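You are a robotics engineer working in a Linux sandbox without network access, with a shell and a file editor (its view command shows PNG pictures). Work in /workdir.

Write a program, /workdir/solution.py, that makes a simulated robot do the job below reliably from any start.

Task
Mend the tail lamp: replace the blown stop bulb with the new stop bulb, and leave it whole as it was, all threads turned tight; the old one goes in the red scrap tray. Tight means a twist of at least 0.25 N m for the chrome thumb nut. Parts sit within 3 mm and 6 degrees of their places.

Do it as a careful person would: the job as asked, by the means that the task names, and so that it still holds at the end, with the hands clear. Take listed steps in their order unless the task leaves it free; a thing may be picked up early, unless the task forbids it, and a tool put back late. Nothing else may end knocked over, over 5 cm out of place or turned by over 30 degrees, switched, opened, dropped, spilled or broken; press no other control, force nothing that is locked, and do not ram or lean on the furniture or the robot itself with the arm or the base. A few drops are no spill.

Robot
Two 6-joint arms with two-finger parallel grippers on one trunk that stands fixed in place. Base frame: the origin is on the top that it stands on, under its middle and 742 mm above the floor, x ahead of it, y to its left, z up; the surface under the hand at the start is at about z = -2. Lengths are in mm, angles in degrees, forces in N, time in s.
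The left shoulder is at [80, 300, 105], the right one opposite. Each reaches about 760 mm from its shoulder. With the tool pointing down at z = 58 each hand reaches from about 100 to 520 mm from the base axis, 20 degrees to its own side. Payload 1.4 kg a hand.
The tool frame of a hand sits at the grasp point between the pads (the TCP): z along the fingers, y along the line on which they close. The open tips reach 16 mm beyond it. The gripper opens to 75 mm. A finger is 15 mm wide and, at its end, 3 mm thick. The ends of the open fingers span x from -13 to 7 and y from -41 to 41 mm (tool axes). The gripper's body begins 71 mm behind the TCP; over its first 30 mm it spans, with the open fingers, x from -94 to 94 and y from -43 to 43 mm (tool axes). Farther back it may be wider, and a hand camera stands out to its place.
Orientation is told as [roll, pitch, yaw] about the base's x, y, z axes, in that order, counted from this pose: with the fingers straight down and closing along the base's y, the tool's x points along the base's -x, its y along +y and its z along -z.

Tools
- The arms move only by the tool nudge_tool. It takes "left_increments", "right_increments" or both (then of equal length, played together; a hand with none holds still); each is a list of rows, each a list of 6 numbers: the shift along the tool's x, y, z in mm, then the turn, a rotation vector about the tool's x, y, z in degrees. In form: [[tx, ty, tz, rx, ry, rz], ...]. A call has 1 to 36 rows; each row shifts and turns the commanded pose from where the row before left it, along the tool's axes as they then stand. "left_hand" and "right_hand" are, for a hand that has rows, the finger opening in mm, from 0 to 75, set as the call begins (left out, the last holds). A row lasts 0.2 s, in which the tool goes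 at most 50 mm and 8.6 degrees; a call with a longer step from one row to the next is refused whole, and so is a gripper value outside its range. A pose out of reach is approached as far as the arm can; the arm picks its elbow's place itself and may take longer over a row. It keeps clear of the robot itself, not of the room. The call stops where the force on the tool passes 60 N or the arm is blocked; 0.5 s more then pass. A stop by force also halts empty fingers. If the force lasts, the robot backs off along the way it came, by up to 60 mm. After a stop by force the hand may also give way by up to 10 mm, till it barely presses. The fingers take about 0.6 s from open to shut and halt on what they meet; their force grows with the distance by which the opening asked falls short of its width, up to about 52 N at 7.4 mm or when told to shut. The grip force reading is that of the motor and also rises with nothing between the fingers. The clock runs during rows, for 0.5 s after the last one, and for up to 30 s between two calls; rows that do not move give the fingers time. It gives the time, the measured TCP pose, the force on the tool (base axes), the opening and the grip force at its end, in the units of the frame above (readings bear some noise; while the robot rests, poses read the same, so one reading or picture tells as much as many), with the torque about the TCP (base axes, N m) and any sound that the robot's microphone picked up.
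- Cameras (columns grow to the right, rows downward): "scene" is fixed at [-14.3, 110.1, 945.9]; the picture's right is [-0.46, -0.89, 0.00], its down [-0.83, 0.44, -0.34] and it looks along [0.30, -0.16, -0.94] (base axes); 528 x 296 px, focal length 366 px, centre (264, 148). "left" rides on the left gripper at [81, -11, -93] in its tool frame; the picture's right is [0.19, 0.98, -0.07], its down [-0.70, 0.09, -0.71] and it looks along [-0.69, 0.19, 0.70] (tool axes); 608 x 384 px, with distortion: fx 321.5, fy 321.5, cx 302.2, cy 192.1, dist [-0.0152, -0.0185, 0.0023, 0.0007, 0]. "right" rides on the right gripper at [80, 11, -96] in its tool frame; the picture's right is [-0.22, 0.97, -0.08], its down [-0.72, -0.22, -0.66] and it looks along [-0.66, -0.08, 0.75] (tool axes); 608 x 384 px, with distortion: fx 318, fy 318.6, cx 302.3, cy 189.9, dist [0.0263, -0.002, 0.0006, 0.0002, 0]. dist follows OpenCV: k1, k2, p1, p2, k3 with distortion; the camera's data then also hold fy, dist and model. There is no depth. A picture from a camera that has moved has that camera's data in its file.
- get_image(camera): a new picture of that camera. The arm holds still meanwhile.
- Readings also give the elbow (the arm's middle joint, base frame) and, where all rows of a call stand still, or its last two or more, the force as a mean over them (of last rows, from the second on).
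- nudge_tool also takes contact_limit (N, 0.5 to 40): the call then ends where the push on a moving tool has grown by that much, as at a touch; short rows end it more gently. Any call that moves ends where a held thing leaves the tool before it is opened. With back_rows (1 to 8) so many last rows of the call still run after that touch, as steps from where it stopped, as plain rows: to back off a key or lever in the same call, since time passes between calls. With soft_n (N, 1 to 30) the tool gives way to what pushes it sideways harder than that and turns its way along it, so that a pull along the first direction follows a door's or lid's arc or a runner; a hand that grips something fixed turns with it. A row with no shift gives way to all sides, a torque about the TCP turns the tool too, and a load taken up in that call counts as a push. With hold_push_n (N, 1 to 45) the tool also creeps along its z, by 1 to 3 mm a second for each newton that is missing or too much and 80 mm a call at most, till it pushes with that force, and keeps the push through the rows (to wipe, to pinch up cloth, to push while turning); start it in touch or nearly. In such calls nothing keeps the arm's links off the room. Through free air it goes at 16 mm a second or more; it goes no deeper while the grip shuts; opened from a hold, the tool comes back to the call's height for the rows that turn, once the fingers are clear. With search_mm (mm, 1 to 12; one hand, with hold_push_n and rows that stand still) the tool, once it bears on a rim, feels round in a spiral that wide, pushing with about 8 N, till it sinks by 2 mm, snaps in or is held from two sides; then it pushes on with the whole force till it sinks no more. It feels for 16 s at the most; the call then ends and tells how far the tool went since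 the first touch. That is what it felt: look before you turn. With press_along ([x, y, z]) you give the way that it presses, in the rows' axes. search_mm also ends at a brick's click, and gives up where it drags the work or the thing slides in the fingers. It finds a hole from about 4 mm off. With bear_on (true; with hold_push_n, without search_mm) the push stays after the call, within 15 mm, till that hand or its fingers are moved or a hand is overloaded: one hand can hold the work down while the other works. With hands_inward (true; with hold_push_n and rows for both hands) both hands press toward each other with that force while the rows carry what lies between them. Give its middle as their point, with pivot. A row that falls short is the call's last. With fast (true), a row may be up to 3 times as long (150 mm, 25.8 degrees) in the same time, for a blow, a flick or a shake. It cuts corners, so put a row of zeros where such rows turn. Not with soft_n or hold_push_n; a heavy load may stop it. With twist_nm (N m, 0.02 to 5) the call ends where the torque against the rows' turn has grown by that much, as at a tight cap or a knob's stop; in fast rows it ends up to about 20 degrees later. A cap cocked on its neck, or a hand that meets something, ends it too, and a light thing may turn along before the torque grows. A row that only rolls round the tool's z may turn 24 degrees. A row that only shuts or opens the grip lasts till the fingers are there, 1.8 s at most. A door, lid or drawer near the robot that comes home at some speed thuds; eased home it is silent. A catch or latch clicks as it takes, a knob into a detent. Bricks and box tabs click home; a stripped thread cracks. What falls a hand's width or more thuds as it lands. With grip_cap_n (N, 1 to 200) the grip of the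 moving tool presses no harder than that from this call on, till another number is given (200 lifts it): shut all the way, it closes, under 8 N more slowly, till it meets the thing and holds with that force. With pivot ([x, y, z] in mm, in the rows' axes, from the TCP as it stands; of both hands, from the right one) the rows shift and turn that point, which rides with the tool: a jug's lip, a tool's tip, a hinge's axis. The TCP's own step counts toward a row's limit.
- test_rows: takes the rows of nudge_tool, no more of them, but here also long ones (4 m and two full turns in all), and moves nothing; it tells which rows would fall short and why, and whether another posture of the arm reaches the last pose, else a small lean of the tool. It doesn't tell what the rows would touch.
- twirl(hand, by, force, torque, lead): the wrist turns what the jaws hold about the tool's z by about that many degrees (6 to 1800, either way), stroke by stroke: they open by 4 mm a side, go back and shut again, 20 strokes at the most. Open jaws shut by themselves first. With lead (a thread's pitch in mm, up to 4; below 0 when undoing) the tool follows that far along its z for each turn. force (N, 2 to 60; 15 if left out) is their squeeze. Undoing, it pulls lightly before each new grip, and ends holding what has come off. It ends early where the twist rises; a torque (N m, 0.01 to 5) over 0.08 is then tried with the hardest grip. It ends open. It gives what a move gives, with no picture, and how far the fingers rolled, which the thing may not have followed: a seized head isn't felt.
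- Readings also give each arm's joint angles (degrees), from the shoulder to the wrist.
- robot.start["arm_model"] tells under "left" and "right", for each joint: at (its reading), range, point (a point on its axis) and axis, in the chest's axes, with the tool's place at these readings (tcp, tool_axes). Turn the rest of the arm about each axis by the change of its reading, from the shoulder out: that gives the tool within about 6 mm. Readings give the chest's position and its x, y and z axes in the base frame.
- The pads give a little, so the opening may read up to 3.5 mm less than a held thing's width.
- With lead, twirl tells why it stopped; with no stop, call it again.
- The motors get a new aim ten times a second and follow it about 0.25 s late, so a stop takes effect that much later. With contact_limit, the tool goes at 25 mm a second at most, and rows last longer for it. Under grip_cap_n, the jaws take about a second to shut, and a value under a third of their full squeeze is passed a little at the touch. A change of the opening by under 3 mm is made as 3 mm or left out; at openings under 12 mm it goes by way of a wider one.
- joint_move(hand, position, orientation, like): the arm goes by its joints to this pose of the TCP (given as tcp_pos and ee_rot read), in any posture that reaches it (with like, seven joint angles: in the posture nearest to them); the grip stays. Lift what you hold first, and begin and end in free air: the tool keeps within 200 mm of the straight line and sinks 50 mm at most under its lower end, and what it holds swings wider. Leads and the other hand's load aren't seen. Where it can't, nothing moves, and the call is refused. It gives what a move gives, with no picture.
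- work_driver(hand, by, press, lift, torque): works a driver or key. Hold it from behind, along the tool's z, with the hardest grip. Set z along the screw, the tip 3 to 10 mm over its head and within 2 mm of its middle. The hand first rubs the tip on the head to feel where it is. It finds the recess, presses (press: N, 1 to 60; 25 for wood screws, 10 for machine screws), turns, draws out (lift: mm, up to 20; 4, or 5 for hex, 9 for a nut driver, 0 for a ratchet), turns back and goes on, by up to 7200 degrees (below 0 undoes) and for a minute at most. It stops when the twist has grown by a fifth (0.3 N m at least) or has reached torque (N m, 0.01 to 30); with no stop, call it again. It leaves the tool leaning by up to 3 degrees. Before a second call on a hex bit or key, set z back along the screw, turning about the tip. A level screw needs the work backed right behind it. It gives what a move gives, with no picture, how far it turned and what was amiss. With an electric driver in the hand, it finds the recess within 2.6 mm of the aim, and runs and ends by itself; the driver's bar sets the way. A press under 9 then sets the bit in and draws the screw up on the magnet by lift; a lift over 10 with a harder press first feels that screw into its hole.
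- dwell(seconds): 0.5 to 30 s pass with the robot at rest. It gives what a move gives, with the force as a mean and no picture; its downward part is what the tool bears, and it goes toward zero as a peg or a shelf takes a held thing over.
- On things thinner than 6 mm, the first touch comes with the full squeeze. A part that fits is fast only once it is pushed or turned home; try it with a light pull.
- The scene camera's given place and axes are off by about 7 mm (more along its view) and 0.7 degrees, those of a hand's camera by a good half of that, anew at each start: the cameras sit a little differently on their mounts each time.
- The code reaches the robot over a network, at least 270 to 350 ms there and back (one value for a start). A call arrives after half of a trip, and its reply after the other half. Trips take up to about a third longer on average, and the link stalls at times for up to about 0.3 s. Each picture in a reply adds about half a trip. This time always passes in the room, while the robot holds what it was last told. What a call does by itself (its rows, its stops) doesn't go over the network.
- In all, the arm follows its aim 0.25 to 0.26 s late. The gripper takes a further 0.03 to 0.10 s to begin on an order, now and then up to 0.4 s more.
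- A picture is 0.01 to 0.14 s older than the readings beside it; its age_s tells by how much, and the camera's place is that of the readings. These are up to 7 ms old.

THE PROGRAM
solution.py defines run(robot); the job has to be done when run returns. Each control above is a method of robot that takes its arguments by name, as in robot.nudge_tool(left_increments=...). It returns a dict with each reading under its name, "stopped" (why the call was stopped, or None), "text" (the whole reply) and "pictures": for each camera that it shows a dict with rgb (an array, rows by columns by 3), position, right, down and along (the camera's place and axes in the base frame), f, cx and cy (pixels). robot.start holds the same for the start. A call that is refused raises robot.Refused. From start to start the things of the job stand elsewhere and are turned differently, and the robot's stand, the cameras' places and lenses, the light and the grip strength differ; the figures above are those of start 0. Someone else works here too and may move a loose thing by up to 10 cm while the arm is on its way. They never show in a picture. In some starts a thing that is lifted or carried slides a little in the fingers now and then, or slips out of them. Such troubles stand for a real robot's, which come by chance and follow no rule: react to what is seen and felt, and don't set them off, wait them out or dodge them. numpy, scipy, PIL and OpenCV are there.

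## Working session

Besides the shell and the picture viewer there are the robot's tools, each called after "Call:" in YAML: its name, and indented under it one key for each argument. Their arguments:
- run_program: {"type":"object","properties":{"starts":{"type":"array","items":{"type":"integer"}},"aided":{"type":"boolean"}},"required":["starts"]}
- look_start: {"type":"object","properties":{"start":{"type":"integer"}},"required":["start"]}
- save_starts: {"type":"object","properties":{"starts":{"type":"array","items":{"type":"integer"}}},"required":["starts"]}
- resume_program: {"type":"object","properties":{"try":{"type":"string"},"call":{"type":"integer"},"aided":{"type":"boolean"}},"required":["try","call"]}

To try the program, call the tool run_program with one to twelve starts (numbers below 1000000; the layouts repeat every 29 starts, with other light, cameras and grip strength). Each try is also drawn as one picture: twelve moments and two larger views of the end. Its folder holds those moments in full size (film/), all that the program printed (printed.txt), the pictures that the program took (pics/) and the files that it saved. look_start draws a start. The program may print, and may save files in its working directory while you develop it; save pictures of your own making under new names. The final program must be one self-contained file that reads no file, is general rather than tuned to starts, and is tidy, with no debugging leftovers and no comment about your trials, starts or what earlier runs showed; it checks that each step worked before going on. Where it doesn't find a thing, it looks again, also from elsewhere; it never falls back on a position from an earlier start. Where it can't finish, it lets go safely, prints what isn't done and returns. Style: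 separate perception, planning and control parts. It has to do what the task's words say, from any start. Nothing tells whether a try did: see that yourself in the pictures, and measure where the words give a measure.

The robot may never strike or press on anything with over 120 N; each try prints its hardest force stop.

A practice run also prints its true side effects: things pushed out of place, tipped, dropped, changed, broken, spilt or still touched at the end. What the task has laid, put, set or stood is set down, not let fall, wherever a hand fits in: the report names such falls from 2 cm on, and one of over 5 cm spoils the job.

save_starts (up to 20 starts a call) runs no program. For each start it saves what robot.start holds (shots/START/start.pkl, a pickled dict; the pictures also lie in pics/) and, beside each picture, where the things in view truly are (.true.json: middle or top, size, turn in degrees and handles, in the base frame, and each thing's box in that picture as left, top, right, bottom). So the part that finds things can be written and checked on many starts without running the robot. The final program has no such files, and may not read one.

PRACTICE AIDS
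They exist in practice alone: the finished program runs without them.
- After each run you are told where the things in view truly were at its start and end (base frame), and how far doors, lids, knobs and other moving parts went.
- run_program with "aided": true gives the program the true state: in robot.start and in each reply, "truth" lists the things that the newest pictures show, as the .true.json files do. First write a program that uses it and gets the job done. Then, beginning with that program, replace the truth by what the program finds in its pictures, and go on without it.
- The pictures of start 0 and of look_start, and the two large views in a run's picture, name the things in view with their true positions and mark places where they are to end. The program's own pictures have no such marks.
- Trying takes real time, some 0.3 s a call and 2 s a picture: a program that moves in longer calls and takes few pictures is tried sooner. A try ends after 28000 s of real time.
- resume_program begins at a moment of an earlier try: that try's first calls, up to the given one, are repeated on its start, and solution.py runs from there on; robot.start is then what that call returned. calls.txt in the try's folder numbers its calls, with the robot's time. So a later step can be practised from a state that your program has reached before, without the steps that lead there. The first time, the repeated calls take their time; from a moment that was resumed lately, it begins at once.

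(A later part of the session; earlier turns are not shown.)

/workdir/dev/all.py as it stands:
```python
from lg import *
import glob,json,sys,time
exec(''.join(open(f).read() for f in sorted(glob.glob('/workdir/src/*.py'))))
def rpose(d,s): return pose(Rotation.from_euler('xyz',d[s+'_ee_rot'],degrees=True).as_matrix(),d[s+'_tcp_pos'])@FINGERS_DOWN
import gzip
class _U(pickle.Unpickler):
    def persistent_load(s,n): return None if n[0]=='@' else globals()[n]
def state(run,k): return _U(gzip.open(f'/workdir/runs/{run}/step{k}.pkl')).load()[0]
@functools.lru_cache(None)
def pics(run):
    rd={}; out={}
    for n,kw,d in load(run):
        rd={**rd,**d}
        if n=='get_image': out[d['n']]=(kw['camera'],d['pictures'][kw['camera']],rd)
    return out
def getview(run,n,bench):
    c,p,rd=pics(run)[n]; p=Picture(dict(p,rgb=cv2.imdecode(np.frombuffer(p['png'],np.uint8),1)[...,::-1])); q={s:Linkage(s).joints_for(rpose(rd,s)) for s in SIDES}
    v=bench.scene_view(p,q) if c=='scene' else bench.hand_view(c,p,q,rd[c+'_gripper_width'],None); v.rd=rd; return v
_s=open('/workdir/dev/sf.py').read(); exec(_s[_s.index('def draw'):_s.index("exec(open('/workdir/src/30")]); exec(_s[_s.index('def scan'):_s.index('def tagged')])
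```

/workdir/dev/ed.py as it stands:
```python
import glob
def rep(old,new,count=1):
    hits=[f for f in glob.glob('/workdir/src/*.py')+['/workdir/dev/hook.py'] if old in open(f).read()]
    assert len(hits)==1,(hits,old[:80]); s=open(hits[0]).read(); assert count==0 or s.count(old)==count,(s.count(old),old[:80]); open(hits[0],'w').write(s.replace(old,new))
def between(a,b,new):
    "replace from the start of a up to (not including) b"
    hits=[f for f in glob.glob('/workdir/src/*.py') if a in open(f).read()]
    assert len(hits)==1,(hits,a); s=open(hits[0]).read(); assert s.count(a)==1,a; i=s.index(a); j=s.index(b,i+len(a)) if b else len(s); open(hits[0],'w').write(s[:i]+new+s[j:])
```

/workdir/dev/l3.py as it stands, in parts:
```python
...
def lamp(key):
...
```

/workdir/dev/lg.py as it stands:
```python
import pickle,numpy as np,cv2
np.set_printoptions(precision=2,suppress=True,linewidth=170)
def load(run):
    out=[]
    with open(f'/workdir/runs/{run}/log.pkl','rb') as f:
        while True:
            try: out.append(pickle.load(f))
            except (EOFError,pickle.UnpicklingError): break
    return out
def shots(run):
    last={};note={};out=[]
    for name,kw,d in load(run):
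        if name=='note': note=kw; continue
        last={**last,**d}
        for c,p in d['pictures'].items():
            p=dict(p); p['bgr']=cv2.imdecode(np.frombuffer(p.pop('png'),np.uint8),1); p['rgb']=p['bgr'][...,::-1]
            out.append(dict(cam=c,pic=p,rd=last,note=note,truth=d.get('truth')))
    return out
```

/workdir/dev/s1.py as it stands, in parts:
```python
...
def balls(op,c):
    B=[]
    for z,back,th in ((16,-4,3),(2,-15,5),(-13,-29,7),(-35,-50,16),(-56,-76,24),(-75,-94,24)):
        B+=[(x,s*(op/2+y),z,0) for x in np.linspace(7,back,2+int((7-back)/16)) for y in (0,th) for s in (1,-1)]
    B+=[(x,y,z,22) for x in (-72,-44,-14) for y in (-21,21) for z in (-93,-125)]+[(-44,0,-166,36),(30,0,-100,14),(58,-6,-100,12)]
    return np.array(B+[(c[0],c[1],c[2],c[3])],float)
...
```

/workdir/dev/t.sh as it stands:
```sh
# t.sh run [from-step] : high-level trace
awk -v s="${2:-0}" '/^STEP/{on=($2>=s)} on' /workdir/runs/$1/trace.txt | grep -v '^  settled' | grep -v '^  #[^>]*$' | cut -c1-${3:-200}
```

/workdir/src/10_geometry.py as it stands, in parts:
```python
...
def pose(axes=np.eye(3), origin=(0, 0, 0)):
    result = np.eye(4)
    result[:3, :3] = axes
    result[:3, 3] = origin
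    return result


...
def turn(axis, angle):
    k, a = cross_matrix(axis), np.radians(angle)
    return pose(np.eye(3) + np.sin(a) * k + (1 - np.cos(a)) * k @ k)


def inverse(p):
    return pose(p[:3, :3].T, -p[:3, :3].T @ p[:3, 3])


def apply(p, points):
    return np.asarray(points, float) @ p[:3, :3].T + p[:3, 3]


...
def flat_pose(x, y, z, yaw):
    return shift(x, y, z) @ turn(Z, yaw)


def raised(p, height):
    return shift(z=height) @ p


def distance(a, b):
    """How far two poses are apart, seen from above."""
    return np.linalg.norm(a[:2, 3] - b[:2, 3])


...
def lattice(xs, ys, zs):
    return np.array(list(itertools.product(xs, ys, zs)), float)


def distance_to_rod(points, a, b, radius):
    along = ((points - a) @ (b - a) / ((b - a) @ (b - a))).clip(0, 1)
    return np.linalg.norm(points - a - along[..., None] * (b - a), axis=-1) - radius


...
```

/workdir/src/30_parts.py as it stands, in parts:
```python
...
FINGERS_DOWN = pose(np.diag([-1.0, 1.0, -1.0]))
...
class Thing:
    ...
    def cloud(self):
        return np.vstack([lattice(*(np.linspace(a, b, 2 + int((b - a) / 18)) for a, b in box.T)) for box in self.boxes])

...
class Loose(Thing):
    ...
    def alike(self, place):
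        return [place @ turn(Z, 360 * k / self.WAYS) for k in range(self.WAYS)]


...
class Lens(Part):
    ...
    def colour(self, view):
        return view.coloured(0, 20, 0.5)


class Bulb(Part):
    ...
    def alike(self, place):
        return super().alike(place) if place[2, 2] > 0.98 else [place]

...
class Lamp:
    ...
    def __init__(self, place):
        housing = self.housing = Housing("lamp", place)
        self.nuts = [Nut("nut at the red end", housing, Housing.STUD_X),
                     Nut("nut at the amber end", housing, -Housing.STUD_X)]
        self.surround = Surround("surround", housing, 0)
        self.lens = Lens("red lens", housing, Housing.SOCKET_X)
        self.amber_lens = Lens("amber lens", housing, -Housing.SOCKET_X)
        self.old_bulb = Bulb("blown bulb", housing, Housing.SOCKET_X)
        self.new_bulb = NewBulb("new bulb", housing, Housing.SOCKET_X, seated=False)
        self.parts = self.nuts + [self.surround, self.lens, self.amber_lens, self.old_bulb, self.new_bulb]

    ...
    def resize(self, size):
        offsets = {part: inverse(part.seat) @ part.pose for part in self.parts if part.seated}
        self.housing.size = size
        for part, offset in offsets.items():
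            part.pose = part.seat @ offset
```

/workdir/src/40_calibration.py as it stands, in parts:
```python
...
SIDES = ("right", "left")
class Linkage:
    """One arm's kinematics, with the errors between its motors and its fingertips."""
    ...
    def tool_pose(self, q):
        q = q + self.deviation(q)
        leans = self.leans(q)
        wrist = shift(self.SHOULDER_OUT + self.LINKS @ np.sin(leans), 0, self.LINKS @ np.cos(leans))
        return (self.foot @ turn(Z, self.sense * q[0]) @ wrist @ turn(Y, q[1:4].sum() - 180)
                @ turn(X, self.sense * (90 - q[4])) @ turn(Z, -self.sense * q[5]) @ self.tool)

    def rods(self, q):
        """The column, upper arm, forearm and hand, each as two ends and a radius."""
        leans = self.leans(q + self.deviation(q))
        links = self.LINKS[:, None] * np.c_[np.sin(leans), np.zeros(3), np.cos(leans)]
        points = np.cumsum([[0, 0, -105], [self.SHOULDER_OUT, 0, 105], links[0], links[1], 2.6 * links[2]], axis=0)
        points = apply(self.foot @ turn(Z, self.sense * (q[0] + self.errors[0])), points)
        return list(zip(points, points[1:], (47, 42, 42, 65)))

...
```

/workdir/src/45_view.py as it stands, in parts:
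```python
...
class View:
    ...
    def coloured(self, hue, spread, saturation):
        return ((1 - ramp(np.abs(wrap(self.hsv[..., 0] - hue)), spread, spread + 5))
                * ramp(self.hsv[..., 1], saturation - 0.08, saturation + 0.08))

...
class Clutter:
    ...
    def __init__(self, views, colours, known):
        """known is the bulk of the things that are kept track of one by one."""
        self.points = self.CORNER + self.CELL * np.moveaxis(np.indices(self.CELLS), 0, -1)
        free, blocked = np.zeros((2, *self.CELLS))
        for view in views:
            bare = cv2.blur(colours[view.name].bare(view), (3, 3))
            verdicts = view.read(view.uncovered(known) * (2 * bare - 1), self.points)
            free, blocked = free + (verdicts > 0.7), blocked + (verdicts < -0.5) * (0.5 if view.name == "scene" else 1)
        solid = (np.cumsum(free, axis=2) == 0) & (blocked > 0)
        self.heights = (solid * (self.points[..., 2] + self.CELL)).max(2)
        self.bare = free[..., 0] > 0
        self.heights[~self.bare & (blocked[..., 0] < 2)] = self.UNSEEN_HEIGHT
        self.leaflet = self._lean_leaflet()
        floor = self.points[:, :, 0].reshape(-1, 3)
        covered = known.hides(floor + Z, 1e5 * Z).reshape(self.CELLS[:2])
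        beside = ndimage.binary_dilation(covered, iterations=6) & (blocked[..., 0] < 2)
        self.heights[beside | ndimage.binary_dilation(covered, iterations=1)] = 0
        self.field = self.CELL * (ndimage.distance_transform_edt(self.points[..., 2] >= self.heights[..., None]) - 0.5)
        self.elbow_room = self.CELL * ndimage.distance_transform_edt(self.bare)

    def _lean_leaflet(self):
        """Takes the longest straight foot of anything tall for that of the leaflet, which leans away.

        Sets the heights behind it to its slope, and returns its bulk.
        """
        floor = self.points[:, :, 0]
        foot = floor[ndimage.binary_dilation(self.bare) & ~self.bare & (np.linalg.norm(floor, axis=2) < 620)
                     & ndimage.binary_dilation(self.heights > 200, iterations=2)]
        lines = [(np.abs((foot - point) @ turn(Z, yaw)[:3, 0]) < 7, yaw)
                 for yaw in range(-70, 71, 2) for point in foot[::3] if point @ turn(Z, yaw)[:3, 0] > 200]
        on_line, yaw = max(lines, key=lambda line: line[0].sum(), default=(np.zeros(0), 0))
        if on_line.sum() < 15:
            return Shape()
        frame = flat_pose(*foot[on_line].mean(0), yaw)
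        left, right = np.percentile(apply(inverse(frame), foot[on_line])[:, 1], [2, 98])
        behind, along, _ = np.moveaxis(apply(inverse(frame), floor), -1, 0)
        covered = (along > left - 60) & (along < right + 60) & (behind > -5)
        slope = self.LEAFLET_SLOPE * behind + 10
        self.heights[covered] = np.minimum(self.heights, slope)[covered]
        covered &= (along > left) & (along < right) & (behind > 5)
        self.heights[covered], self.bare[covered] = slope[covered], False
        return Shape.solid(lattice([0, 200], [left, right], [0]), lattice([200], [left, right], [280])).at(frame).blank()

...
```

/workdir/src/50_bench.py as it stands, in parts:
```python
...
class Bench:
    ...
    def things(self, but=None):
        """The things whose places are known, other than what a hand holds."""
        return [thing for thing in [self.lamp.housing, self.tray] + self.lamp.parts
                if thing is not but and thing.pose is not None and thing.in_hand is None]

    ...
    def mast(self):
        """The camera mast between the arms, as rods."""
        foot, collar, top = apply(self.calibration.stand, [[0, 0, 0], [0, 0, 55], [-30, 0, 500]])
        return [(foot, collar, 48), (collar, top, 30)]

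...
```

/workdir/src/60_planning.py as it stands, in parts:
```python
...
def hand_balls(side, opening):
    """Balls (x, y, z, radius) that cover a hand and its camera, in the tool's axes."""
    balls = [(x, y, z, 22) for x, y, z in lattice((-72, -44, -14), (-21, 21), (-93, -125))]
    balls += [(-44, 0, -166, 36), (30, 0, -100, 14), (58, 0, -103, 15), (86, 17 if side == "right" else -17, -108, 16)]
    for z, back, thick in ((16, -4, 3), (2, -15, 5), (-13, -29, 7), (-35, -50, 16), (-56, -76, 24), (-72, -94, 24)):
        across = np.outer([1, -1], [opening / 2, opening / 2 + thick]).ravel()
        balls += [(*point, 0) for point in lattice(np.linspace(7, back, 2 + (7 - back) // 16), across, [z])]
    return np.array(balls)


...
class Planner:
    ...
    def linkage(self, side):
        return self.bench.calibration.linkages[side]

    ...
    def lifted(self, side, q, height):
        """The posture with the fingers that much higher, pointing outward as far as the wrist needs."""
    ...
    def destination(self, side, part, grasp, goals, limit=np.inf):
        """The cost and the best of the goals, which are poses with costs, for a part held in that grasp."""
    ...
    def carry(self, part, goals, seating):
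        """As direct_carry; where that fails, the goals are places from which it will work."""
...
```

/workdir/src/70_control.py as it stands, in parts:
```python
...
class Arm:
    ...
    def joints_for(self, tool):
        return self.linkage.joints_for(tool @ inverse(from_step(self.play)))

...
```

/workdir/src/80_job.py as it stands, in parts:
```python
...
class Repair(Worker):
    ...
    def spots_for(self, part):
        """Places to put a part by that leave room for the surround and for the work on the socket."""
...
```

```bash
cd /workdir/dev && cat > a1.py <<'E'
from all import *
np.set_printoptions(suppress=True,precision=1,linewidth=200)
def why(P,side,q,opening,load=None):
    self=P; balls=hand_balls(side,round(opening))
    if load: balls=np.vstack([balls,np.pad(apply(load.in_hand,load.cloud()),((0,0),(0,1)))])
    pts=apply(P.linkage(side).tool_pose(q),balls[:,:3]); idle=P.linkage(SIDES[side=='right'])
    G={'floor':pts[:,2]+4,'clutter':P.bench.clutter.distance(pts)+1}
    for n,r in zip(['col','upper'],P.linkage(side).rods(q)[:2]): G[n]=distance_to_rod(pts,*r)-3
    for i,r in enumerate(P.bench.mast()): G[f'mast{i}']=distance_to_rod(pts,*r)-3
    for t in P.bench.things(): G[t.name]=t.distance(pts)
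    n=min(G,key=lambda k:(G[k]-balls[:,3]).min()); i=(G[n]-balls[:,3]).argmin(); return n,round((G[n]-balls[:,3]).min(),1),balls[i],pts[i]
if __name__=='__main__':
    j=state('018_start2',6); P=j.planner; b=j.bench.lamp.new_bulb
    v=getview('018_start2',257,j.bench); goals=[(p,0.) for p in b.alike(b.seat)]
    c=P.carry(b,goals,True); q=P.linkage('left').joints_for(raised(c.start@c.grasp,b.RISE)); print(v.joints,q)
    for x in np.linspace(v.joints,q,8): print(why(P,'left',x,75))
    for h in (30,65,110): print(P.lifted('left',v.joints,h),P.lifted('left',q,h),why(P,'left',P.lifted('left',q,h),75))
    j=state('018_start1',4); P=j.planner; b=j.bench.lamp.lens; v=getview('018_start1',223,j.bench); sp=j.spots_for(b); c=P.carry(b,sp,False); b.in_hand=inverse(c.grasp); b.seated=False
    g=P.destination('left',b,c.grasp,sp)[1];q=P.linkage('left').joints_for(raised(g@c.grasp,b.RISE)); print(v.joints,q,g[:3,3])
    for x in np.linspace(v.joints,q,8): print(why(P,'left',x,45,b))
    for h in (30,65,110): print(P.lifted('left',v.joints,h),P.lifted('left',q,h),why(P,'left',P.lifted('left',q,h),45,b))
E
python3 a1.py; python3 o.py 018_start1 2 1 608x384 233 235
```

```text
[ 21.5   2.3 114.9  56.2  88.2  38.7] [ 6.8 27.7 96.3 72.1 70.5 55.6]
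('amber lens', np.float64(9.5), array([  7. ,  44.5, -13. ,   0. ]), array([277.8, 205.6,  83. ]))
('amber lens', np.float64(11.3), array([  7. ,  44.5, -13. ,   0. ]), array([279.5, 204.2,  79.8]))
('clutter', np.float64(5.1), array([-94. , -37.5, -72. ,   0. ]), array([404.3, 164.9, 139.7]))
('clutter', np.float64(-0.2), array([-72., -21., -93.,  22.]), array([388.4, 183.5, 150.6]))
('clutter', np.float64(-0.1), array([-72., -21., -93.,  22.]), array([398.1, 192.6, 140.8]))
('clutter', np.float64(4.9), array([ -44.,  -21., -125.,   22.]), array([390.2, 193.5, 168.6]))
('clutter', np.float64(4.7), array([-44., -21., -93.,  22.]), array([394.5, 196.1, 128.9]))
('clutter', np.float64(0.7), array([-50. , -53.5, -35. ,   0. ]), array([414.5, 170.3,  63.8]))
[ 21.5   1.3 109.1  63.1  88.2  38.7] [ 6.8 25.9 92.  78.3 70.5 55.6] ('clutter', np.float64(0.7), array([-50. , -53.5, -35. ,   0. ]), array([414.5, 170.3,  93.8]))
[ 21.4   1.  101.4  71.   88.2  38.7] [ 6.8 24.5 85.8 85.8 70.5 55.6] ('clutter', np.float64(0.7), array([-50. , -53.5, -35. ,   0. ]), array([414.5, 170.3, 128.8]))
[21.4  2.3 89.8 81.4 88.2 38.7] [ 5.7 16.3 85.3 85.4 68.  53.9] ('clutter', np.float64(-1.9), array([-36.3, -61.5, -72. ,   0. ]), array([412.1, 170. , 226.3]))
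[ 65.5   2.5 102.5  70.5  87.2 -28.8] [ -7.7  12.9 103.   59.9  88.5 -56.5] [370. 360.   0.]
('amber lens', np.float64(4.2), array([38.9, 24.6, 26. ,  0. ]), array([223.7, 103.1,  92.7]))
('amber lens', np.float64(-2.3), array([ 23.3, -24.6,  26. ,   0. ]), array([214.6, 111.8,  86.8]))
('amber lens', np.float64(19.8), array([ 38.9, -24.6,  26. ,   0. ]), array([251.3, 153.6,  80.2]))
('clutter', np.float64(-4.4), array([ -72.,   21., -125.,   22.]), array([350.4,  88.3, 224.1]))
('clutter', np.float64(24.8), array([ -72.,  -21., -125.,   22.]), array([345.5, 124.2, 217.3]))
('clutter', np.float64(4.9), array([-38.9,  24.6,  26. ,   0. ]), array([400.3, 224.5,  59.1]))
('clutter', np.float64(3.1), array([-38.9,   8.2,  26. ,   0. ]), array([398.3, 274.8,  51.7]))
('clutter', np.float64(31.4), array([-94. ,  22.5, -72. ,   0. ]), array([445.4, 299.6, 142. ]))
[ 65.4   2.7  95.5  77.4  87.2 -28.9] [ -7.8  11.9  97.3  66.6  88.5 -56.5] ('clutter', np.float64(40.6), array([-94. ,  22.5, -72. ,   0. ]), array([445.4, 299.6, 172. ]))
[ 65.3   3.9  86.2  85.5  87.2 -29. ] [ -7.8  11.8  89.5  74.5  88.5 -56.6] ('clutter', np.float64(59.5), array([-94. ,  46.5, -72. ,   0. ]), array([464.4, 314.3, 207. ]))
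[ 65.5  -1.7  80.5  86.8  88.  -28.6] [ -7.8  13.2  77.4  85.2  88.6 -56.6] ('clutter', np.float64(83.6), array([-38.9,   8.2,  26. ,   0. ]), array([400.3, 334.3, 154. ]))
```

View /workdir/dev/m.png

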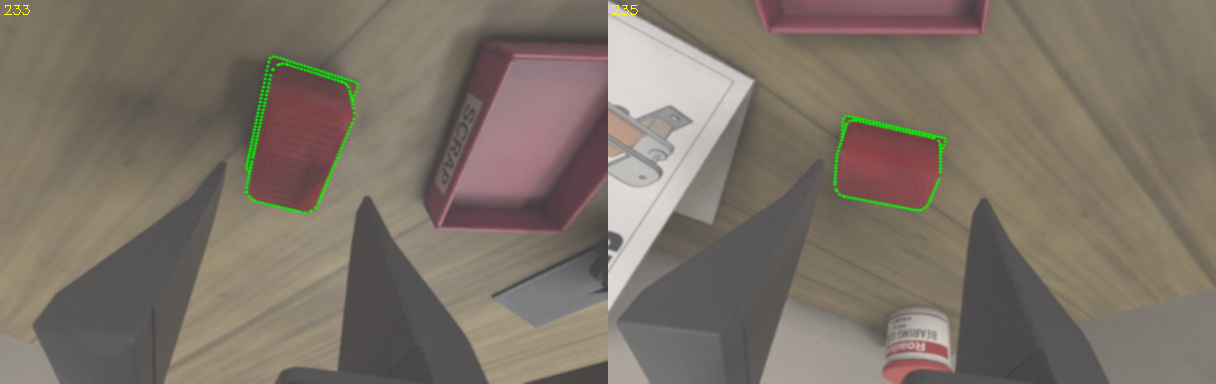

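```bash
cd /workdir/dev && cat > a2.py <<'E'
from all import *
out=[]
for run,k in [(a.split(':')[0],int(a.split(':')[1])) for a in sys.argv[1:]]:
    j=state(run,k); C=j.bench.clutter
    im=cv2.applyColorMap((C.heights/320*255).clip(0,255).astype(np.uint8),cv2.COLORMAP_JET)[::-1,::-1]; im=cv2.resize(im,None,fx=4,fy=4,interpolation=0)
    for t in j.bench.things():
        for p in apply(t.pose,t.cloud()): cv2.circle(im,(int((720-p[1])*.4+2),int((690-p[0])*.4+2)),1,(255,255,255),-1)
    n=[n for n,p in pics(run).items() if p[0]=='scene'][0]; s=cv2.imdecode(np.frombuffer(pics(run)[n][1]['png'],np.uint8),1)
    out.append(np.hstack([im,cv2.resize(s,(500,280))]))
cv2.imwrite('m.png',np.vstack(out))
E
python3 a2.py 018_start1:4 018_start2:6 018_start0:6
```

```text
(no output)
```

View /workdir/dev/m.png

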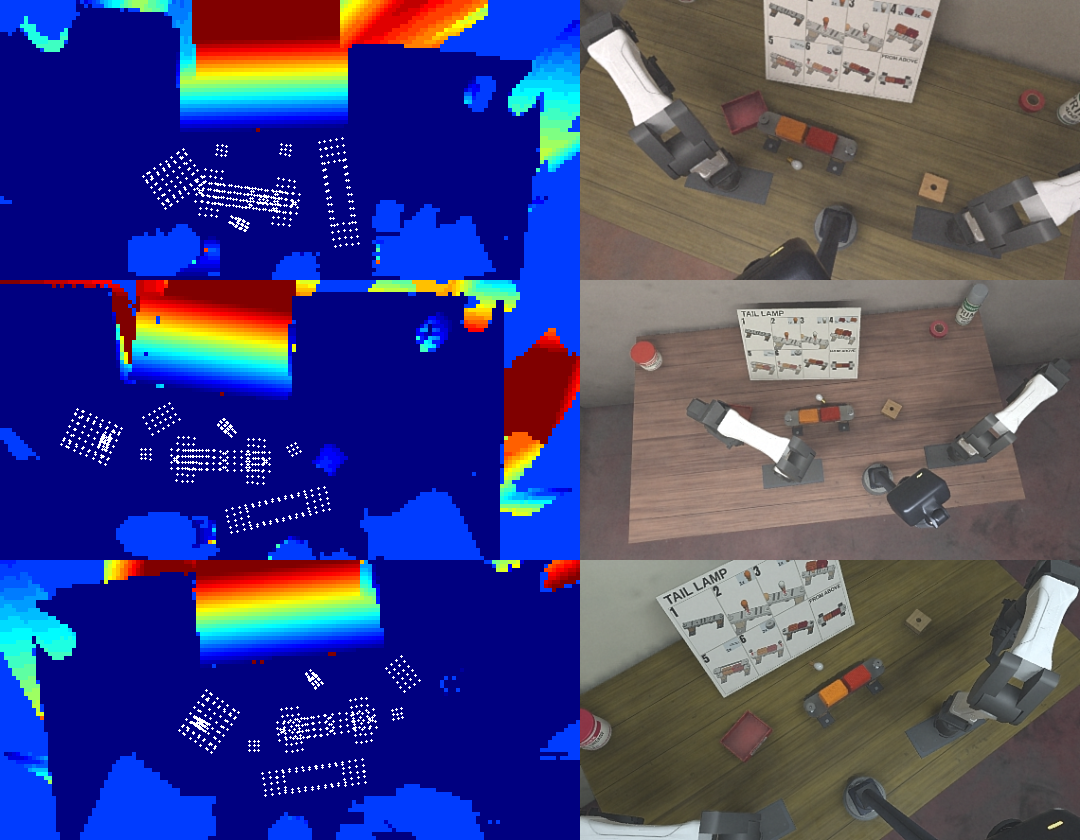

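```bash
cd /workdir/dev && cat > e1.py <<'E'
from ed import *
rep('''    for z, back, thick in ((16, -4, 3), (2, -15, 5), (-13, -29, 7), (-35, -50, 16), (-56, -76, 24), (-72, -94, 24)):
''','''    balls += [(*point, 0) for point in lattice((-94, -74), np.linspace(-42, 42, 5), [-56])]
    for z, back, thick in ((16, -4, 3), (2, -15, 5), (-13, -29, 7), (-35, -55, 16), (-46, -80, 21), (-56, -96, 24)):
''')
rep('''        covered = (along > left - 60) & (along < right + 60) & (behind > -5)
        slope = self.LEAFLET_SLOPE * behind + 10
''','''        covered = (along > left - 60) & (along < right + 60) & (behind > -30)
        slope = self.LEAFLET_SLOPE * behind.clip(0) + 10
''')
rep('''        self.bare = free[..., 0] > 0
''','''        self.heights = np.minimum(self.heights, ndimage.grey_opening(self.heights, 3) + self.UNSEEN_HEIGHT)
        self.bare = free[..., 0] > 0
''')
rep("return view.coloured(0, 20, 0.5)","return view.coloured(0, 20, 0.36)")
E
python3 e1.py; cat > a3.py <<'E'
from all import *
np.set_printoptions(suppress=True,precision=0,linewidth=200)
D=[(20,25,0,0,122),(20,25,0,25,164),(20,25,90,0,98),(20,25,180,0,92),(20,25,180,-30,170),(20,90,0,0,92),(20,90,0,25,128),(20,90,90,0,68),(20,90,180,0,56),(20,90,180,-30,134),(20,160,0,0,68),(20,160,90,0,38),(60,25,90,0,98),(60,90,0,0,98),(60,90,0,25,140),(60,90,90,0,74)]
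T=[flat_pose(*(turn(Z,b)[:3,0]*(r+3))[:2],z,b+180+rel)@turn(Y,p)@FINGERS_DOWN for b,z,rel,p,r in D]
T.append(pose(Rotation.from_euler('xyz',[1.2,17.1,-110.7],degrees=True).as_matrix(),[109,117,30])@FINGERS_DOWN)
B=hand_balls('left',36); L=Linkage('left')
for d,t in zip(D+[0],T):
    p=apply(t,B[:,:3]); q=L.joints_for(t)
    g=[(distance_to_rod(p,*r)-B[:,3]).min() for r in [(np.array([0,0,0.]),np.array([0,0,55.]),48),(np.array([0,0,55.]),np.array([-30,0,500.]),30)]+L.rods(q)[:2]]
    print(d,np.array(g),q,t[:3,0],apply(t,[-94,0,-80]),apply(t,[86,-18,-111]))
E
python3 a3.py
```

```text
(20, 25, 0, 0, 122) [ -8.   3. 156. 157.] [ 87.   5. 123.  52.  90. -73.] [1. 0. 0.] [ 29.  11. 105.] [192.  89. 136.]
(20, 25, 0, 25, 164) [  0.  -3. 155. 152.] [ 91.  13. 123.  54. 113. -67.] [1. 0. 0.] [45. 16. 58.] [180.  85. 162.]
(20, 25, 90, 0, 98) [ 16.  31. 111. 103.] [ 81.  13. 114.  54.  90.  11.] [-0.  1.  0.] [127. -54. 105.] [ 49. 109. 136.]
(20, 25, 180, 0, 92) [ 16. -23. 152. 154.] [ 74.   3. 125.  52.  90.  94.] [-1. -0.  0.] [178.  65. 105.] [ 15. -14. 136.]
(20, 25, 180, -30, 170) [-12.   3. 152. 152.] [ 77.   4. 124.  56. 120.  98.] [-1. -0. -0.] [201.  73. 141.] [47. -2. 78.]
(20, 90, 0, 0, 92) [ 35. -23. 164. 163.] [ 92.   3. 110.  67.  90. -68.] [1. 0. 0.] [  1.   0. 170.] [164.  79. 201.]
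(20, 90, 0, 25, 128) [  3. -34. 162. 148.] [ 98.  11. 109.  72. 112. -60.] [1. 0. 0.] [ 11.   4. 123.] [146.  72. 227.]
(20, 90, 90, 0, 68) [  6.   5. 144. 108.] [ 86.  10. 101.  68.  90.  16.] [-0.  1.  0.] [ 99. -64. 170.] [ 20.  99. 201.]
(20, 90, 180, 0, 56) [ 10. -35. 157. 158.] [ 82.  -0. 113.  67.  90. 102.] [-1. -0.  0.] [144.  52. 170.] [-19. -26. 201.]
(20, 90, 180, -30, 134) [ 24. -22. 160. 152.] [ 84.   2. 110.  75. 119. 106.] [-1. -0. -0.] [168.  61. 206.] [ 13. -15. 143.]
(20, 160, 0, 0, 68) [ 65. -32. 190. 156.] [ 97.   5.  91.  84.  90. -63.] [1. 0. 0.] [-22.  -8. 240.] [141.  71. 271.]
(20, 160, 90, 0, 38) [ 43. -20. 197. 106.] [91. 13. 82. 85. 90. 21.] [-0.  1.  0.] [ 71. -74. 240.] [ -8.  89. 271.]
(60, 25, 90, 0, 98) [ 16.  30. 108. 113.] [ 83.  -3. 131.  52.  90.  53.] [-1.  1.  0.] [132.  40. 105.] [-33. 115. 136.]
(60, 90, 0, 0, 98) [ 38. -19.  82.  59.] [ 97.  -4. 116.  68.  90. -23.] [1. 1. 0.] [  3.   6. 170.] [ 78. 171. 201.]
(60, 90, 0, 25, 140) [  9. -26.  90.  43.] [ 99.  10. 112.  82.  99. -19.] [0. 1. 0.] [ 12.  21. 123.] [ 71. 160. 227.]
(60, 90, 90, 0, 74) [ 11.   8. 131. 134.] [ 86.  -3. 115.  67.  90.  56.] [-1.  1.  0.] [120.  20. 170.] [-45.  94. 201.]
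0 [-4.  9. 67. 51.] [ 87.  10. 122.  64.  98. -23.] [0. 1. 0.] [67. 12. 79.] [108. 171. 161.]
```

```bash
cd /workdir && for s in 0 1 2; do grep -hE "^(inhand|inseat) nut|^stroke" runs/018_start$s/trace.txt | sed 's/nut at the //' | cut -c1-140; done; echo; sh dev/t.sh 018_start3 9 150 | grep -E "^(inhand|inseat|dip|carry|hover)" | sed 's/nut at the //'
```

```text
stroke left [280. 480.] [267.5  19.6  79.7] tilt 0.0 yaw -82.4
inseat amber end 44 m0.70/77  [-0.07 -0.22 -0.82  0.37  0.25  0.  ]  ERR [-0.4  0.4 -0.8] ttilt 0
inhand amber end [(0.61, 63), (0.62, 64)] [-0.6  -0.01  0.98 -0.05  0.37  0.  ]  ERR [-0.4  1.  -0.2] ttilt 0
inhand amber end [(0.64, 63), (0.64, 63)] [-0.19  0.1   0.13  0.04  0.36 -0.  ]  ERR [-0.6  1.  -0.3] ttilt 0
stroke right [  0. 200.] [ 297.2 -202.7   79.6] tilt 0.0 yaw -82.4
inseat red end 129 m0.68/75  [-0.25  0.3   2.11 -0.13 -0.04  0.  ]  ERR [ 0.4 -1.   0.1] ttilt 0
inhand red end [(0.7, 61), (0.68, 64)] [ 0.08 -0.2   1.17 -0.2  -0.16 -0.  ]  ERR [ 0.8 -1.6  1.3] ttilt 0
inhand red end [(0.6, 62), (0.63, 60)] [ 0.28 -0.01 -0.3  -0.01 -0.23 -0.  ]  ERR [ 0.7 -1.3 -0.5] ttilt 0
stroke left [330. 530.] [215.5 224.1  83.1] tilt 0.0 yaw -97.2
inseat amber end 45 m0.64/78  [-0.07  0.18 -0.04  0.12  0.05  0.  ]  ERR [0.3 1.5 0.8] ttilt 0
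inhand amber end [(0.55, 60), (0.54, 62)] [-0.62  0.38  0.36  0.07  0.7  -0.  ]  ERR [-0.2  0.5  2.2] ttilt 1
inhand amber end [(0.72, 62), (0.71, 61)] [ 0.51  0.05 -0.45  0.09  0.01  0.  ]  ERR [-0.4 -0.2  0.6] ttilt 1
stroke left [280. 480.] [185.9 -10.7  82.9] tilt 0.0 yaw -97.2
inseat red end 112 m0.66/78  [ 0.26 -0.14 -0.5   0.36  0.35 -0.  ]  ERR [-0.4 -1.3  0.1] ttilt 0
inhand red end [(0.51, 68), (0.52, 67)] [ 0.84  0.32  1.63 -0.05 -0.52 -0.  ]  ERR [ 1.3 -0.1 -0.4] ttilt 1
inhand red end [(0.67, 64), (0.66, 63)] [-0.28  0.19  0.21  0.01  0.73  0.  ]  ERR [ 0.8 -0.6  0.4] ttilt 1
stroke left [350. 550.] [246.9 286.4  80.1] tilt 0.0 yaw -91.6
inseat amber end 40 m0.68/75  [-0.38 -0.01  0.64  0.09 -0.06  0.  ]  ERR [-0.   1.4  1.7] ttilt 0
inhand amber end [(0.57, 62), (0.57, 62)] [ 0.73  0.27  1.08 -0.    0.56 -0.  ]  ERR [0.8 1.5 0.1] ttilt 1
inhand amber end [(0.66, 60), (0.66, 61)] [-0.14  0.03  0.16  0.04  0.09  0.  ]  ERR [0.7 1.7 0.4] ttilt 1
stroke left [290. 490.] [240.7  60.5  80.1] tilt 0.0 yaw -91.6
inseat red end 124 m0.76/75  [ 0.22 -0.05  0.3   0.25  0.14 -0.  ]  ERR [-1.1 -0.1  0.3] ttilt 0
inhand red end [(0.48, 61), (0.48, 63)] [ 0.19  0.18  0.7  -0.04 -0.01  0.  ]  ERR [-0.1 -0.1 -0.8] ttilt 0
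inhand red end [(0.66, 60), (0.66, 60)] [-0.03  0.12 -0.01  0.04  0.26 -0.  ]  ERR [-2.2 -1.4 -0.6] ttilt 0

carry red end left 5.7 direct [290.5   8.3  19.5] tilt 0.1 yaw 30.0 0.3 s
inhand red end [(0.68, 72), (0.68, 71)] [-1.16  0.27  0.32  0.06  0.31  0.  ]  ERR [-0.5 -0.9  0.5] ttilt 1
inhand red end [(0.73, 74), (0.73, 71)] [-0.18 -0.04  0.59 -0.03 -0.75 -0.  ]  ERR [-1.9 -0.7  1.3] ttilt 1
hover red end [231.   64.1  64.5] tilt 0.0 yaw 13.9 q [ 47.   5. 103.  70.  90.  60.]
inhand red end [(0.7, 72), (0.7, 72)] [-0.17 -0.03 -0.07  0.07  0.9   0.  ]  ERR [-2.  -0.9  1. ] ttilt 0
dip 3 calls [ 0.8  -0.4  13.18  0.67 -0.  ] [-1.7  1.5  3.8]
inhand red end [(0.75, 73), (0.75, 72)] [-0.12 -0.06  0.13  0.19  0.41  0.  ]  ERR [-1.3 -0.6  1.1] ttilt 1
dip 2 calls [ 0.44 -1.47 13.43  0.24  0.  ] [-0.7  2.9  4.8]
inhand red end [(0.72, 73), (0.73, 74)] [-0.06  0.    0.06  0.12  0.18 -0.  ]  ERR [-1.7 -0.6  1.7] ttilt 1
dip 7 calls [ 2.3  -0.29 13.02  0.42 -0.  ] [-1.4  0.   9.5]
inhand red end [(0.7, 73), (0.7, 73)] [-0.09  0.01  0.06  0.09  0.38 -0.  ]  ERR [-1.5 -0.9  1.2] ttilt 1
dip 13 calls [ 0.75  1.93 13.28  1.81  0.  ] [-1.1  2.   6.7]
inhand red end [(0.7, 72), (0.7, 71)] [-0.06  0.04  0.12  0.01  0.27 -0.  ]  ERR [-1.6 -1.1  1.7] ttilt 1
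dip 1 calls [-1.06  0.   13.66  1.15  0.  ] [0.8 1.9 7.9]
inhand red end [(0.78, 70), (0.78, 70)] [-0.35  0.06 -0.3  -0.07  0.49  0.  ]  ERR [-1.6 -1.1  1.4] ttilt 0
dip 4 calls [-1.43 -0.72  7.2   1.42 -0.  ] [-1.3  2.3 -0.2]
inseat red end 609 m0.72/79  [-0.02 -0.28  5.11 -0.34  0.22 -0.  ]  ERR [-0.2 -0.2 -1.2] ttilt 0
inseat red end 611 m0.76/83  [ 0.04 -0.48  5.59 -0.2   0.06  0.  ]  ERR [-0.4 -0.3 -0.8] ttilt 0
inseat red end 681 m0.62/82  [ 0.1  -0.47 -0.95 -0.08  0.07  0.  ]  ERR [-0.4 -0.3 -0.3] ttilt 0
carry amber end left 6.9 direct [259.9 378.9  20. ] tilt 0.1 yaw 60.0 0.3 s
inhand amber end [(0.61, 69), (0.62, 74)] [-1.35  0.35  0.37  0.05  0.79  0.  ]  ERR [-0.1  0.4  2.4] ttilt 0
inhand amber end [(0.69, 72), (0.7, 73)] [-0.14 -0.01  0.24 -0.09 -0.23 -0.  ]  ERR [-0.1 -0.3  0.6] ttilt 1
hover amber end [173.4 297.6  64.5] tilt 0.0 yaw 43.9 q [-15. -29. 129.  78.  91.  27.]
inhand amber end [(0.68, 73), (0.67, 73)] [-0.11 -0.06  0.19 -0.03  0.25  0.  ]  ERR [-0.6  0.5  0.4] ttilt 1
dip 4 calls [-1.67 -0.81  6.8   5.5  -0.  ] [-2.  -0.3  5.7]
inseat amber end 716 m0.72/82  [-0.27 -0.08  5.93 -0.29 -0.16  0.  ]  ERR [-0.1  0.3 -0.5] ttilt 0
inseat amber end 719 m0.65/82  [-0.01  0.11  6.08  0.04 -0.03 -0.  ]  ERR [ 0.1  0.1 -0.3] ttilt 0
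inseat amber end 878 m0.69/79  [-0.23  0.36 -0.31 -0.23  0.06  0.  ]  ERR [0.3 0.3 0.3] ttilt 0
```

```bash
cd /workdir && sh dev/t.sh 018_start3 6 150 | awk '/^STEP 9/{exit} 1' | grep -E "^(inhand|inseat|dip|carry|hover|ease|bear|TROU|rele|feel)" | cut -c1-130
```

```text
carry new bulb right 16.7 direct [ 385.8 -122.8   21.1] tilt 22.9 yaw -39.0 0.1 s
inhand new bulb [(0.72, 88), (0.73, 88)] [ 0.15 -0.36  1.35 -0.83 -0.64 -0.  ]  ERR [-3.9 -3.1  0.4] ttilt 81
inhand new bulb [(0.59, 98), (0.57, 87)] [-1.14  0.18 -0.41  0.53  1.33 -0.  ]  ERR [-0.4 -0.8  0.6] ttilt 1
hover new bulb [212.1 140.6  68.5] tilt 0.0 yaw 88.9 q [ 68.   8. 116.  -4.  72. -11.]
inhand new bulb [(0.65, 99), (0.66, 99)] [-0.83  0.09  0.05 -0.27  0.29 -0.  ]  ERR [-0.4 -0.6  0.5] ttilt 0
dip 1 calls [ 0.22  0.57 17.36  0.08 -0.  ] [-0.6 -2.5  3.4]
ease at [ 0.22  0.57 17.36  0.08 -0.  ] [-0.6 -2.5  3.4]
inhand new bulb [(0.62, 90), (0.65, 79)] [ 0.34 -0.14  0.07  0.34 -0.15 -0.  ]  ERR [-0.1 -0.4  0.7] ttilt 0
dip 1 calls [-0.3   0.7  16.97  0.77 -0.  ] [ 0.  -2.7  1. ]
ease at [-0.3   0.7  16.97  0.77 -0.  ] [ 0.  -2.7  1. ]
inhand new bulb [(0.64, 100), (0.64, 99)] [-0.37  0.09 -0.04 -0.14  0.16  0.  ]  ERR [ 0.1 -1.3  1.2] ttilt 1
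dip 2 calls [ 1.91  1.23 17.45  0.33 -0.  ] [-1.5 -1.2  0.3]
ease at [ 1.91  1.23 17.45  0.33 -0.  ] [-1.5 -1.2  0.3]
inhand new bulb [(0.63, 100), (0.64, 100)] [ 0.26 -0.05  0.02 -0.05 -0.23  0.  ]  ERR [ 0.4 -0.2  0.6] ttilt 0
dip 1 calls [-1.26  0.44 16.72  0.46 -0.  ] [ 0.8 -3.5  3. ]
ease at [-1.26  0.44 16.72  0.46 -0.  ] [ 0.8 -3.5  3. ]
inhand new bulb [(0.63, 79), (0.66, 87)] [ 0.65 -0.21  0.28  0.41 -2.84  0.  ]  ERR [0.3 0.2 0.8] ttilt 0
dip 2 calls [-1.37  2.03 17.11  0.2  -0.  ] [-0.8 -2.2  1.7]
ease at [-1.37  2.03 17.11  0.2  -0.  ] [-0.8 -2.2  1.7]
inhand new bulb [(0.61, 101), (0.61, 86)] [-0.67  0.13 -0.24 -0.5   2.69 -0.  ]  ERR [ 0.  -0.6  0.7] ttilt 3
dip 6 calls [-1.27 -0.53 16.01  0.38 -0.  ] [-0.9 -2.6  1.2]
ease at [-1.27 -0.53 16.01  0.38 -0.  ] [-0.9 -2.6  1.2]
inhand new bulb [(0.65, 82), (0.67, 82)] [ 0.47  0.01  0.27  0.07 -2.14  0.  ]  ERR [-0.1  0.3  0.9] ttilt 0
dip 4 calls [ 0.7  -0.64 16.91  0.37 -0.  ] [-0.9 -2.3  0.7]
ease at [ 0.7  -0.64 16.91  0.37 -0.  ] [-0.9 -2.3  0.7]
TROUBLE 372 the new bulb does not go into its seat
inhand new bulb [(0.72, 98), (0.72, 98)] [ 1.25 -0.21 -0.01  0.1   2.17 -0.  ]  ERR [-3.6 -0.1 -2.5] ttilt 83
hover new bulb [ 240.  -140.    12.5] tilt 81.0 yaw -46.1 q [ 20.   3. 126.  56.  67.  65.]
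release new bulb [ 237.8 -141.    11.5] tilt 81.4 yaw -48.7 vs seat [  25.65 -281.49  -57.14]
carry new bulb right 16.2 direct [ 244.2 -143.2   17.6] tilt 28.0 yaw -46.2 0.1 s
inhand new bulb [(0.73, 86), (0.73, 87)] [-0.52 -0.3  -1.43 -1.11 -0.72  0.  ]  ERR [-4.9  1.1 -1.7] ttilt 81
inhand new bulb [(0.6, 89), (0.6, 90)] [-0.85  0.04 -0.07 -0.12 -1.1   0.  ]  ERR [-0.2  0.1  1.1] ttilt 0
hover new bulb [212.1 140.5  68.6] tilt 0.0 yaw 88.9 q [ 69.  10. 110.   5.  74. -12.]
inhand new bulb [(0.6, 88), (0.6, 89)] [-0.02 -0.11  0.04  0.61  0.27 -0.  ]  ERR [-0.  -0.3  1.2] ttilt 2
dip 5 calls [-1.77  0.5  12.92  0.86 -0.  ] [ 0.5 -0.3  0.3]
ease at [-0.91  0.64  2.72  0.07 -0.  ] [-0.2 -1.4  4.2]
release new bulb [210.7 141.4  71.8] tilt 0.1 yaw 89.3 vs seat [-1.41  0.87  3.22]
inseat new bulb 415 m0.71/78  [ 0.92 -0.22  3.47  0.51  1.03  0.  ]  ERR [ 0.4 -0.2  1.6] ttilt 0
carry new bulb left 5.0 direct [212.1 140.5  77.6] tilt 0.0 yaw -46.1 0.4 s
bear_down 2 calls [-0.54 -0.14  2.03  0.22  0.  ] [-1.2  1.4 -0.1]
release new bulb [211.8 141.1  70.6] tilt 0.1 yaw -46.1 vs seat [-0.39  0.6   2.04]
inseat new bulb 434 m0.73/59  [-0.12 -0.31  1.2   0.32 -0.73  0.  ]  ERR [0.1 0.5 0.3] ttilt 0
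carry red lens left 3.6 direct [160.6 -61.3  27.1] tilt 0.1 yaw -105.9 0.0 s
inhand red lens [(0.65, 176), (0.65, 176)] [-0.65  0.73  0.32  0.49  0.44  0.24]  ERR [-0.5  0.3  2.5] ttilt 1
inhand red lens [(0.66, 176), (0.66, 176)] [-0.04  0.    0.06 -0.1   0.16 -0.04]  ERR [-0.6 -0.1  0.4] ttilt 1
hover red lens [212.1 140.5  51.9] tilt 0.0 yaw -76.1 q [ 51.  -6. 111.  73.  89. -27.]
inhand red lens [(0.85, 100), (0.85, 100)] [-0.25 -0.04  0.11  0.21  0.12 -0.09]  ERR [-0.5  0.4  0.6] ttilt 1
dip 4 calls [-0.68  0.91  1.08  1.8   0.17] [-0.6  0.8  0. ]
ease at [-0.2   0.7   0.65  0.6   0.18] [ 0.7 -2.5  2.6]
release red lens [211.7 141.6  52.7] tilt 0.5 yaw -76.0 vs seat [-0.47  1.12  0.76]
inseat red lens 467 m0.85/138  [-0.45  0.15 -0.04 -0.48 -0.89  0.09]  ERR [ 0.5  0.3 -0.1] ttilt 0
carry surround left 5.1 direct [360.1 117.5  17.3] tilt 0.3 yaw -75.9 0.0 s
ease at [157.47 -62.06  10.38   0.55  -0.32] [ 0.5 -0.2 -2.1]
release surround [359.9 117.9  64.1] tilt 0.4 yaw -76.5 vs seat [157.71 -62.99   8.96]
TROUBLE 485 the surround does not come loose
carry surround left 5.0 direct [359.1 117.4  17.7] tilt 0.3 yaw -76.8 0.0 s
inhand surround [(0.88, 311), (0.88, 310)] [-0.42  0.29 -0.16  0.3   0.14  0.19]  ERR [0.9 1.4 3.3] ttilt 1
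inhand surround [(0.86, 310), (0.86, 310)] [-0.11  0.01 -0.08  0.18 -0.05 -0.02]  ERR [-0.6  1.   0.2] ttilt 1
hover surround [202.2 180.9  55.2] tilt 0.0 yaw -76.1 q [ 47. -14. 119.  74.  89. -31.]
inhand surround [(0.87, 132), (0.87, 132)] [ 0.03  0.07 -0.18 -0.02 -0.2  -0.06]  ERR [-0.6  0.8  0. ] ttilt 0
dip 1 calls [-1.2   1.65 12.3   3.61 -0.25] [-1.7 -0.1 -1.7]
ease at [ 0.04  0.97 -0.03  0.61  0.14] [ 0.5 -2.1  3.5]
release surround [202.1 182.3  55.3] tilt 0.5 yaw -75.9 vs seat [-0.07  1.48  0.18]
inseat surround 509 m0.84/100  [ 0.   -0.24  0.36  0.3  -0.12  0.1 ]  ERR [-0.3 -0.1  0.5] ttilt 0
```

```bash
cd /workdir && sh dev/t.sh 018_start3 9 150 | grep -E "^sight" | head -20 | cut -c1-90; cd dev; python3 - <<'E'
from all import *
print([n for n in pics('018_start3') if 520<n<720])
E
```

```text
sight 512 left m0.67/127 play [ 0.07 -0.33  0.46  0.1   0.16  0.13] size 271.8 z 1.6
sight 515 left m0.67/272 play [ 1.33  0.34  0.6   0.03 -0.02  0.09] size 271.8 z 1.7
sight 525 left m0.66/293 play [ 0.95  0.12  0.9  -0.02  0.06  0.1 ] size 271.8 z 1.8
sight 528 left m0.65/380 play [-0.28  0.16 -0.   -0.04  0.02 -0.02] size 271.8 z 1.8
sight 533 left m0.66/366 play [ 0.39  0.1  -0.43 -0.01 -0.14  0.13] size 271.8 z 1.8
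sight 543 left m0.67/358 play [ 0.42 -0.1  -0.36  0.08 -0.01  0.02] size 271.8 z 1.8
sight 555 left m0.67/352 play [ 0.72 -0.04 -0.62  0.34 -0.04  0.15] size 271.7 z 1.8
sight 568 left m0.67/351 play [ 1.33 -0.61 -0.43 -0.    0.03  0.19] size 271.7 z 1.8
sight 590 left m0.68/359 play [ 0.4  -0.07 -0.7   0.19 -0.04  0.33] size 271.7 z 1.8
sight 599 left m0.68/354 play [-0.07 -0.14  0.09  0.05 -0.16 -0.  ] size 271.7 z 1.8
sight 609 left m0.65/388 play [ 0.44 -0.21  0.61 -0.12  0.07  0.18] size 271.7 z 1.8
sight 611 left m0.67/541 play [ 0.03 -0.01  0.69 -0.17 -0.09  0.16] size 271.8 z 1.8
sight 681 left m0.63/481 play [ 0.3   0.21  0.84 -0.12 -0.17  0.17] size 271.8 z 1.8
sight 684 left m0.85/56 play [0. 0. 0. 0. 0. 0.] size 271.8 z 1.8
sight 686 left m0.00/0 play [0. 0. 0. 0. 0. 0.] size 271.8 z 1.8
sight 698 left m0.00/0 play [0. 0. 0. 0. 0. 0.] size 271.8 z 1.8
sight 701 left m0.66/168 play [-0.71  0.12  0.37  0.01 -0.02 -0.1 ] size 271.7 z 1.9
sight 706 left m0.70/172 play [-0.16  0.13  0.34 -0.02 -0.03 -0.05] size 271.6 z 1.9
sight 716 left m0.55/189 play [ 0.03  0.17  0.34 -0.04 -0.01 -0.02] size 271.6 z 1.9
sight 719 left m0.71/282 play [-0.6   0.12  0.25  0.05  0.1   0.13] size 271.5 z 1.9
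[525, 528, 533, 543, 555, 568, 590, 599, 609, 611, 681, 684, 686, 698, 701, 706, 716, 719]
```

```bash
cd /workdir/dev; python3 o.py 018_start3 3 5 440x520 533:- 533:0,1 706:0,1
```

```text
(no output)
```

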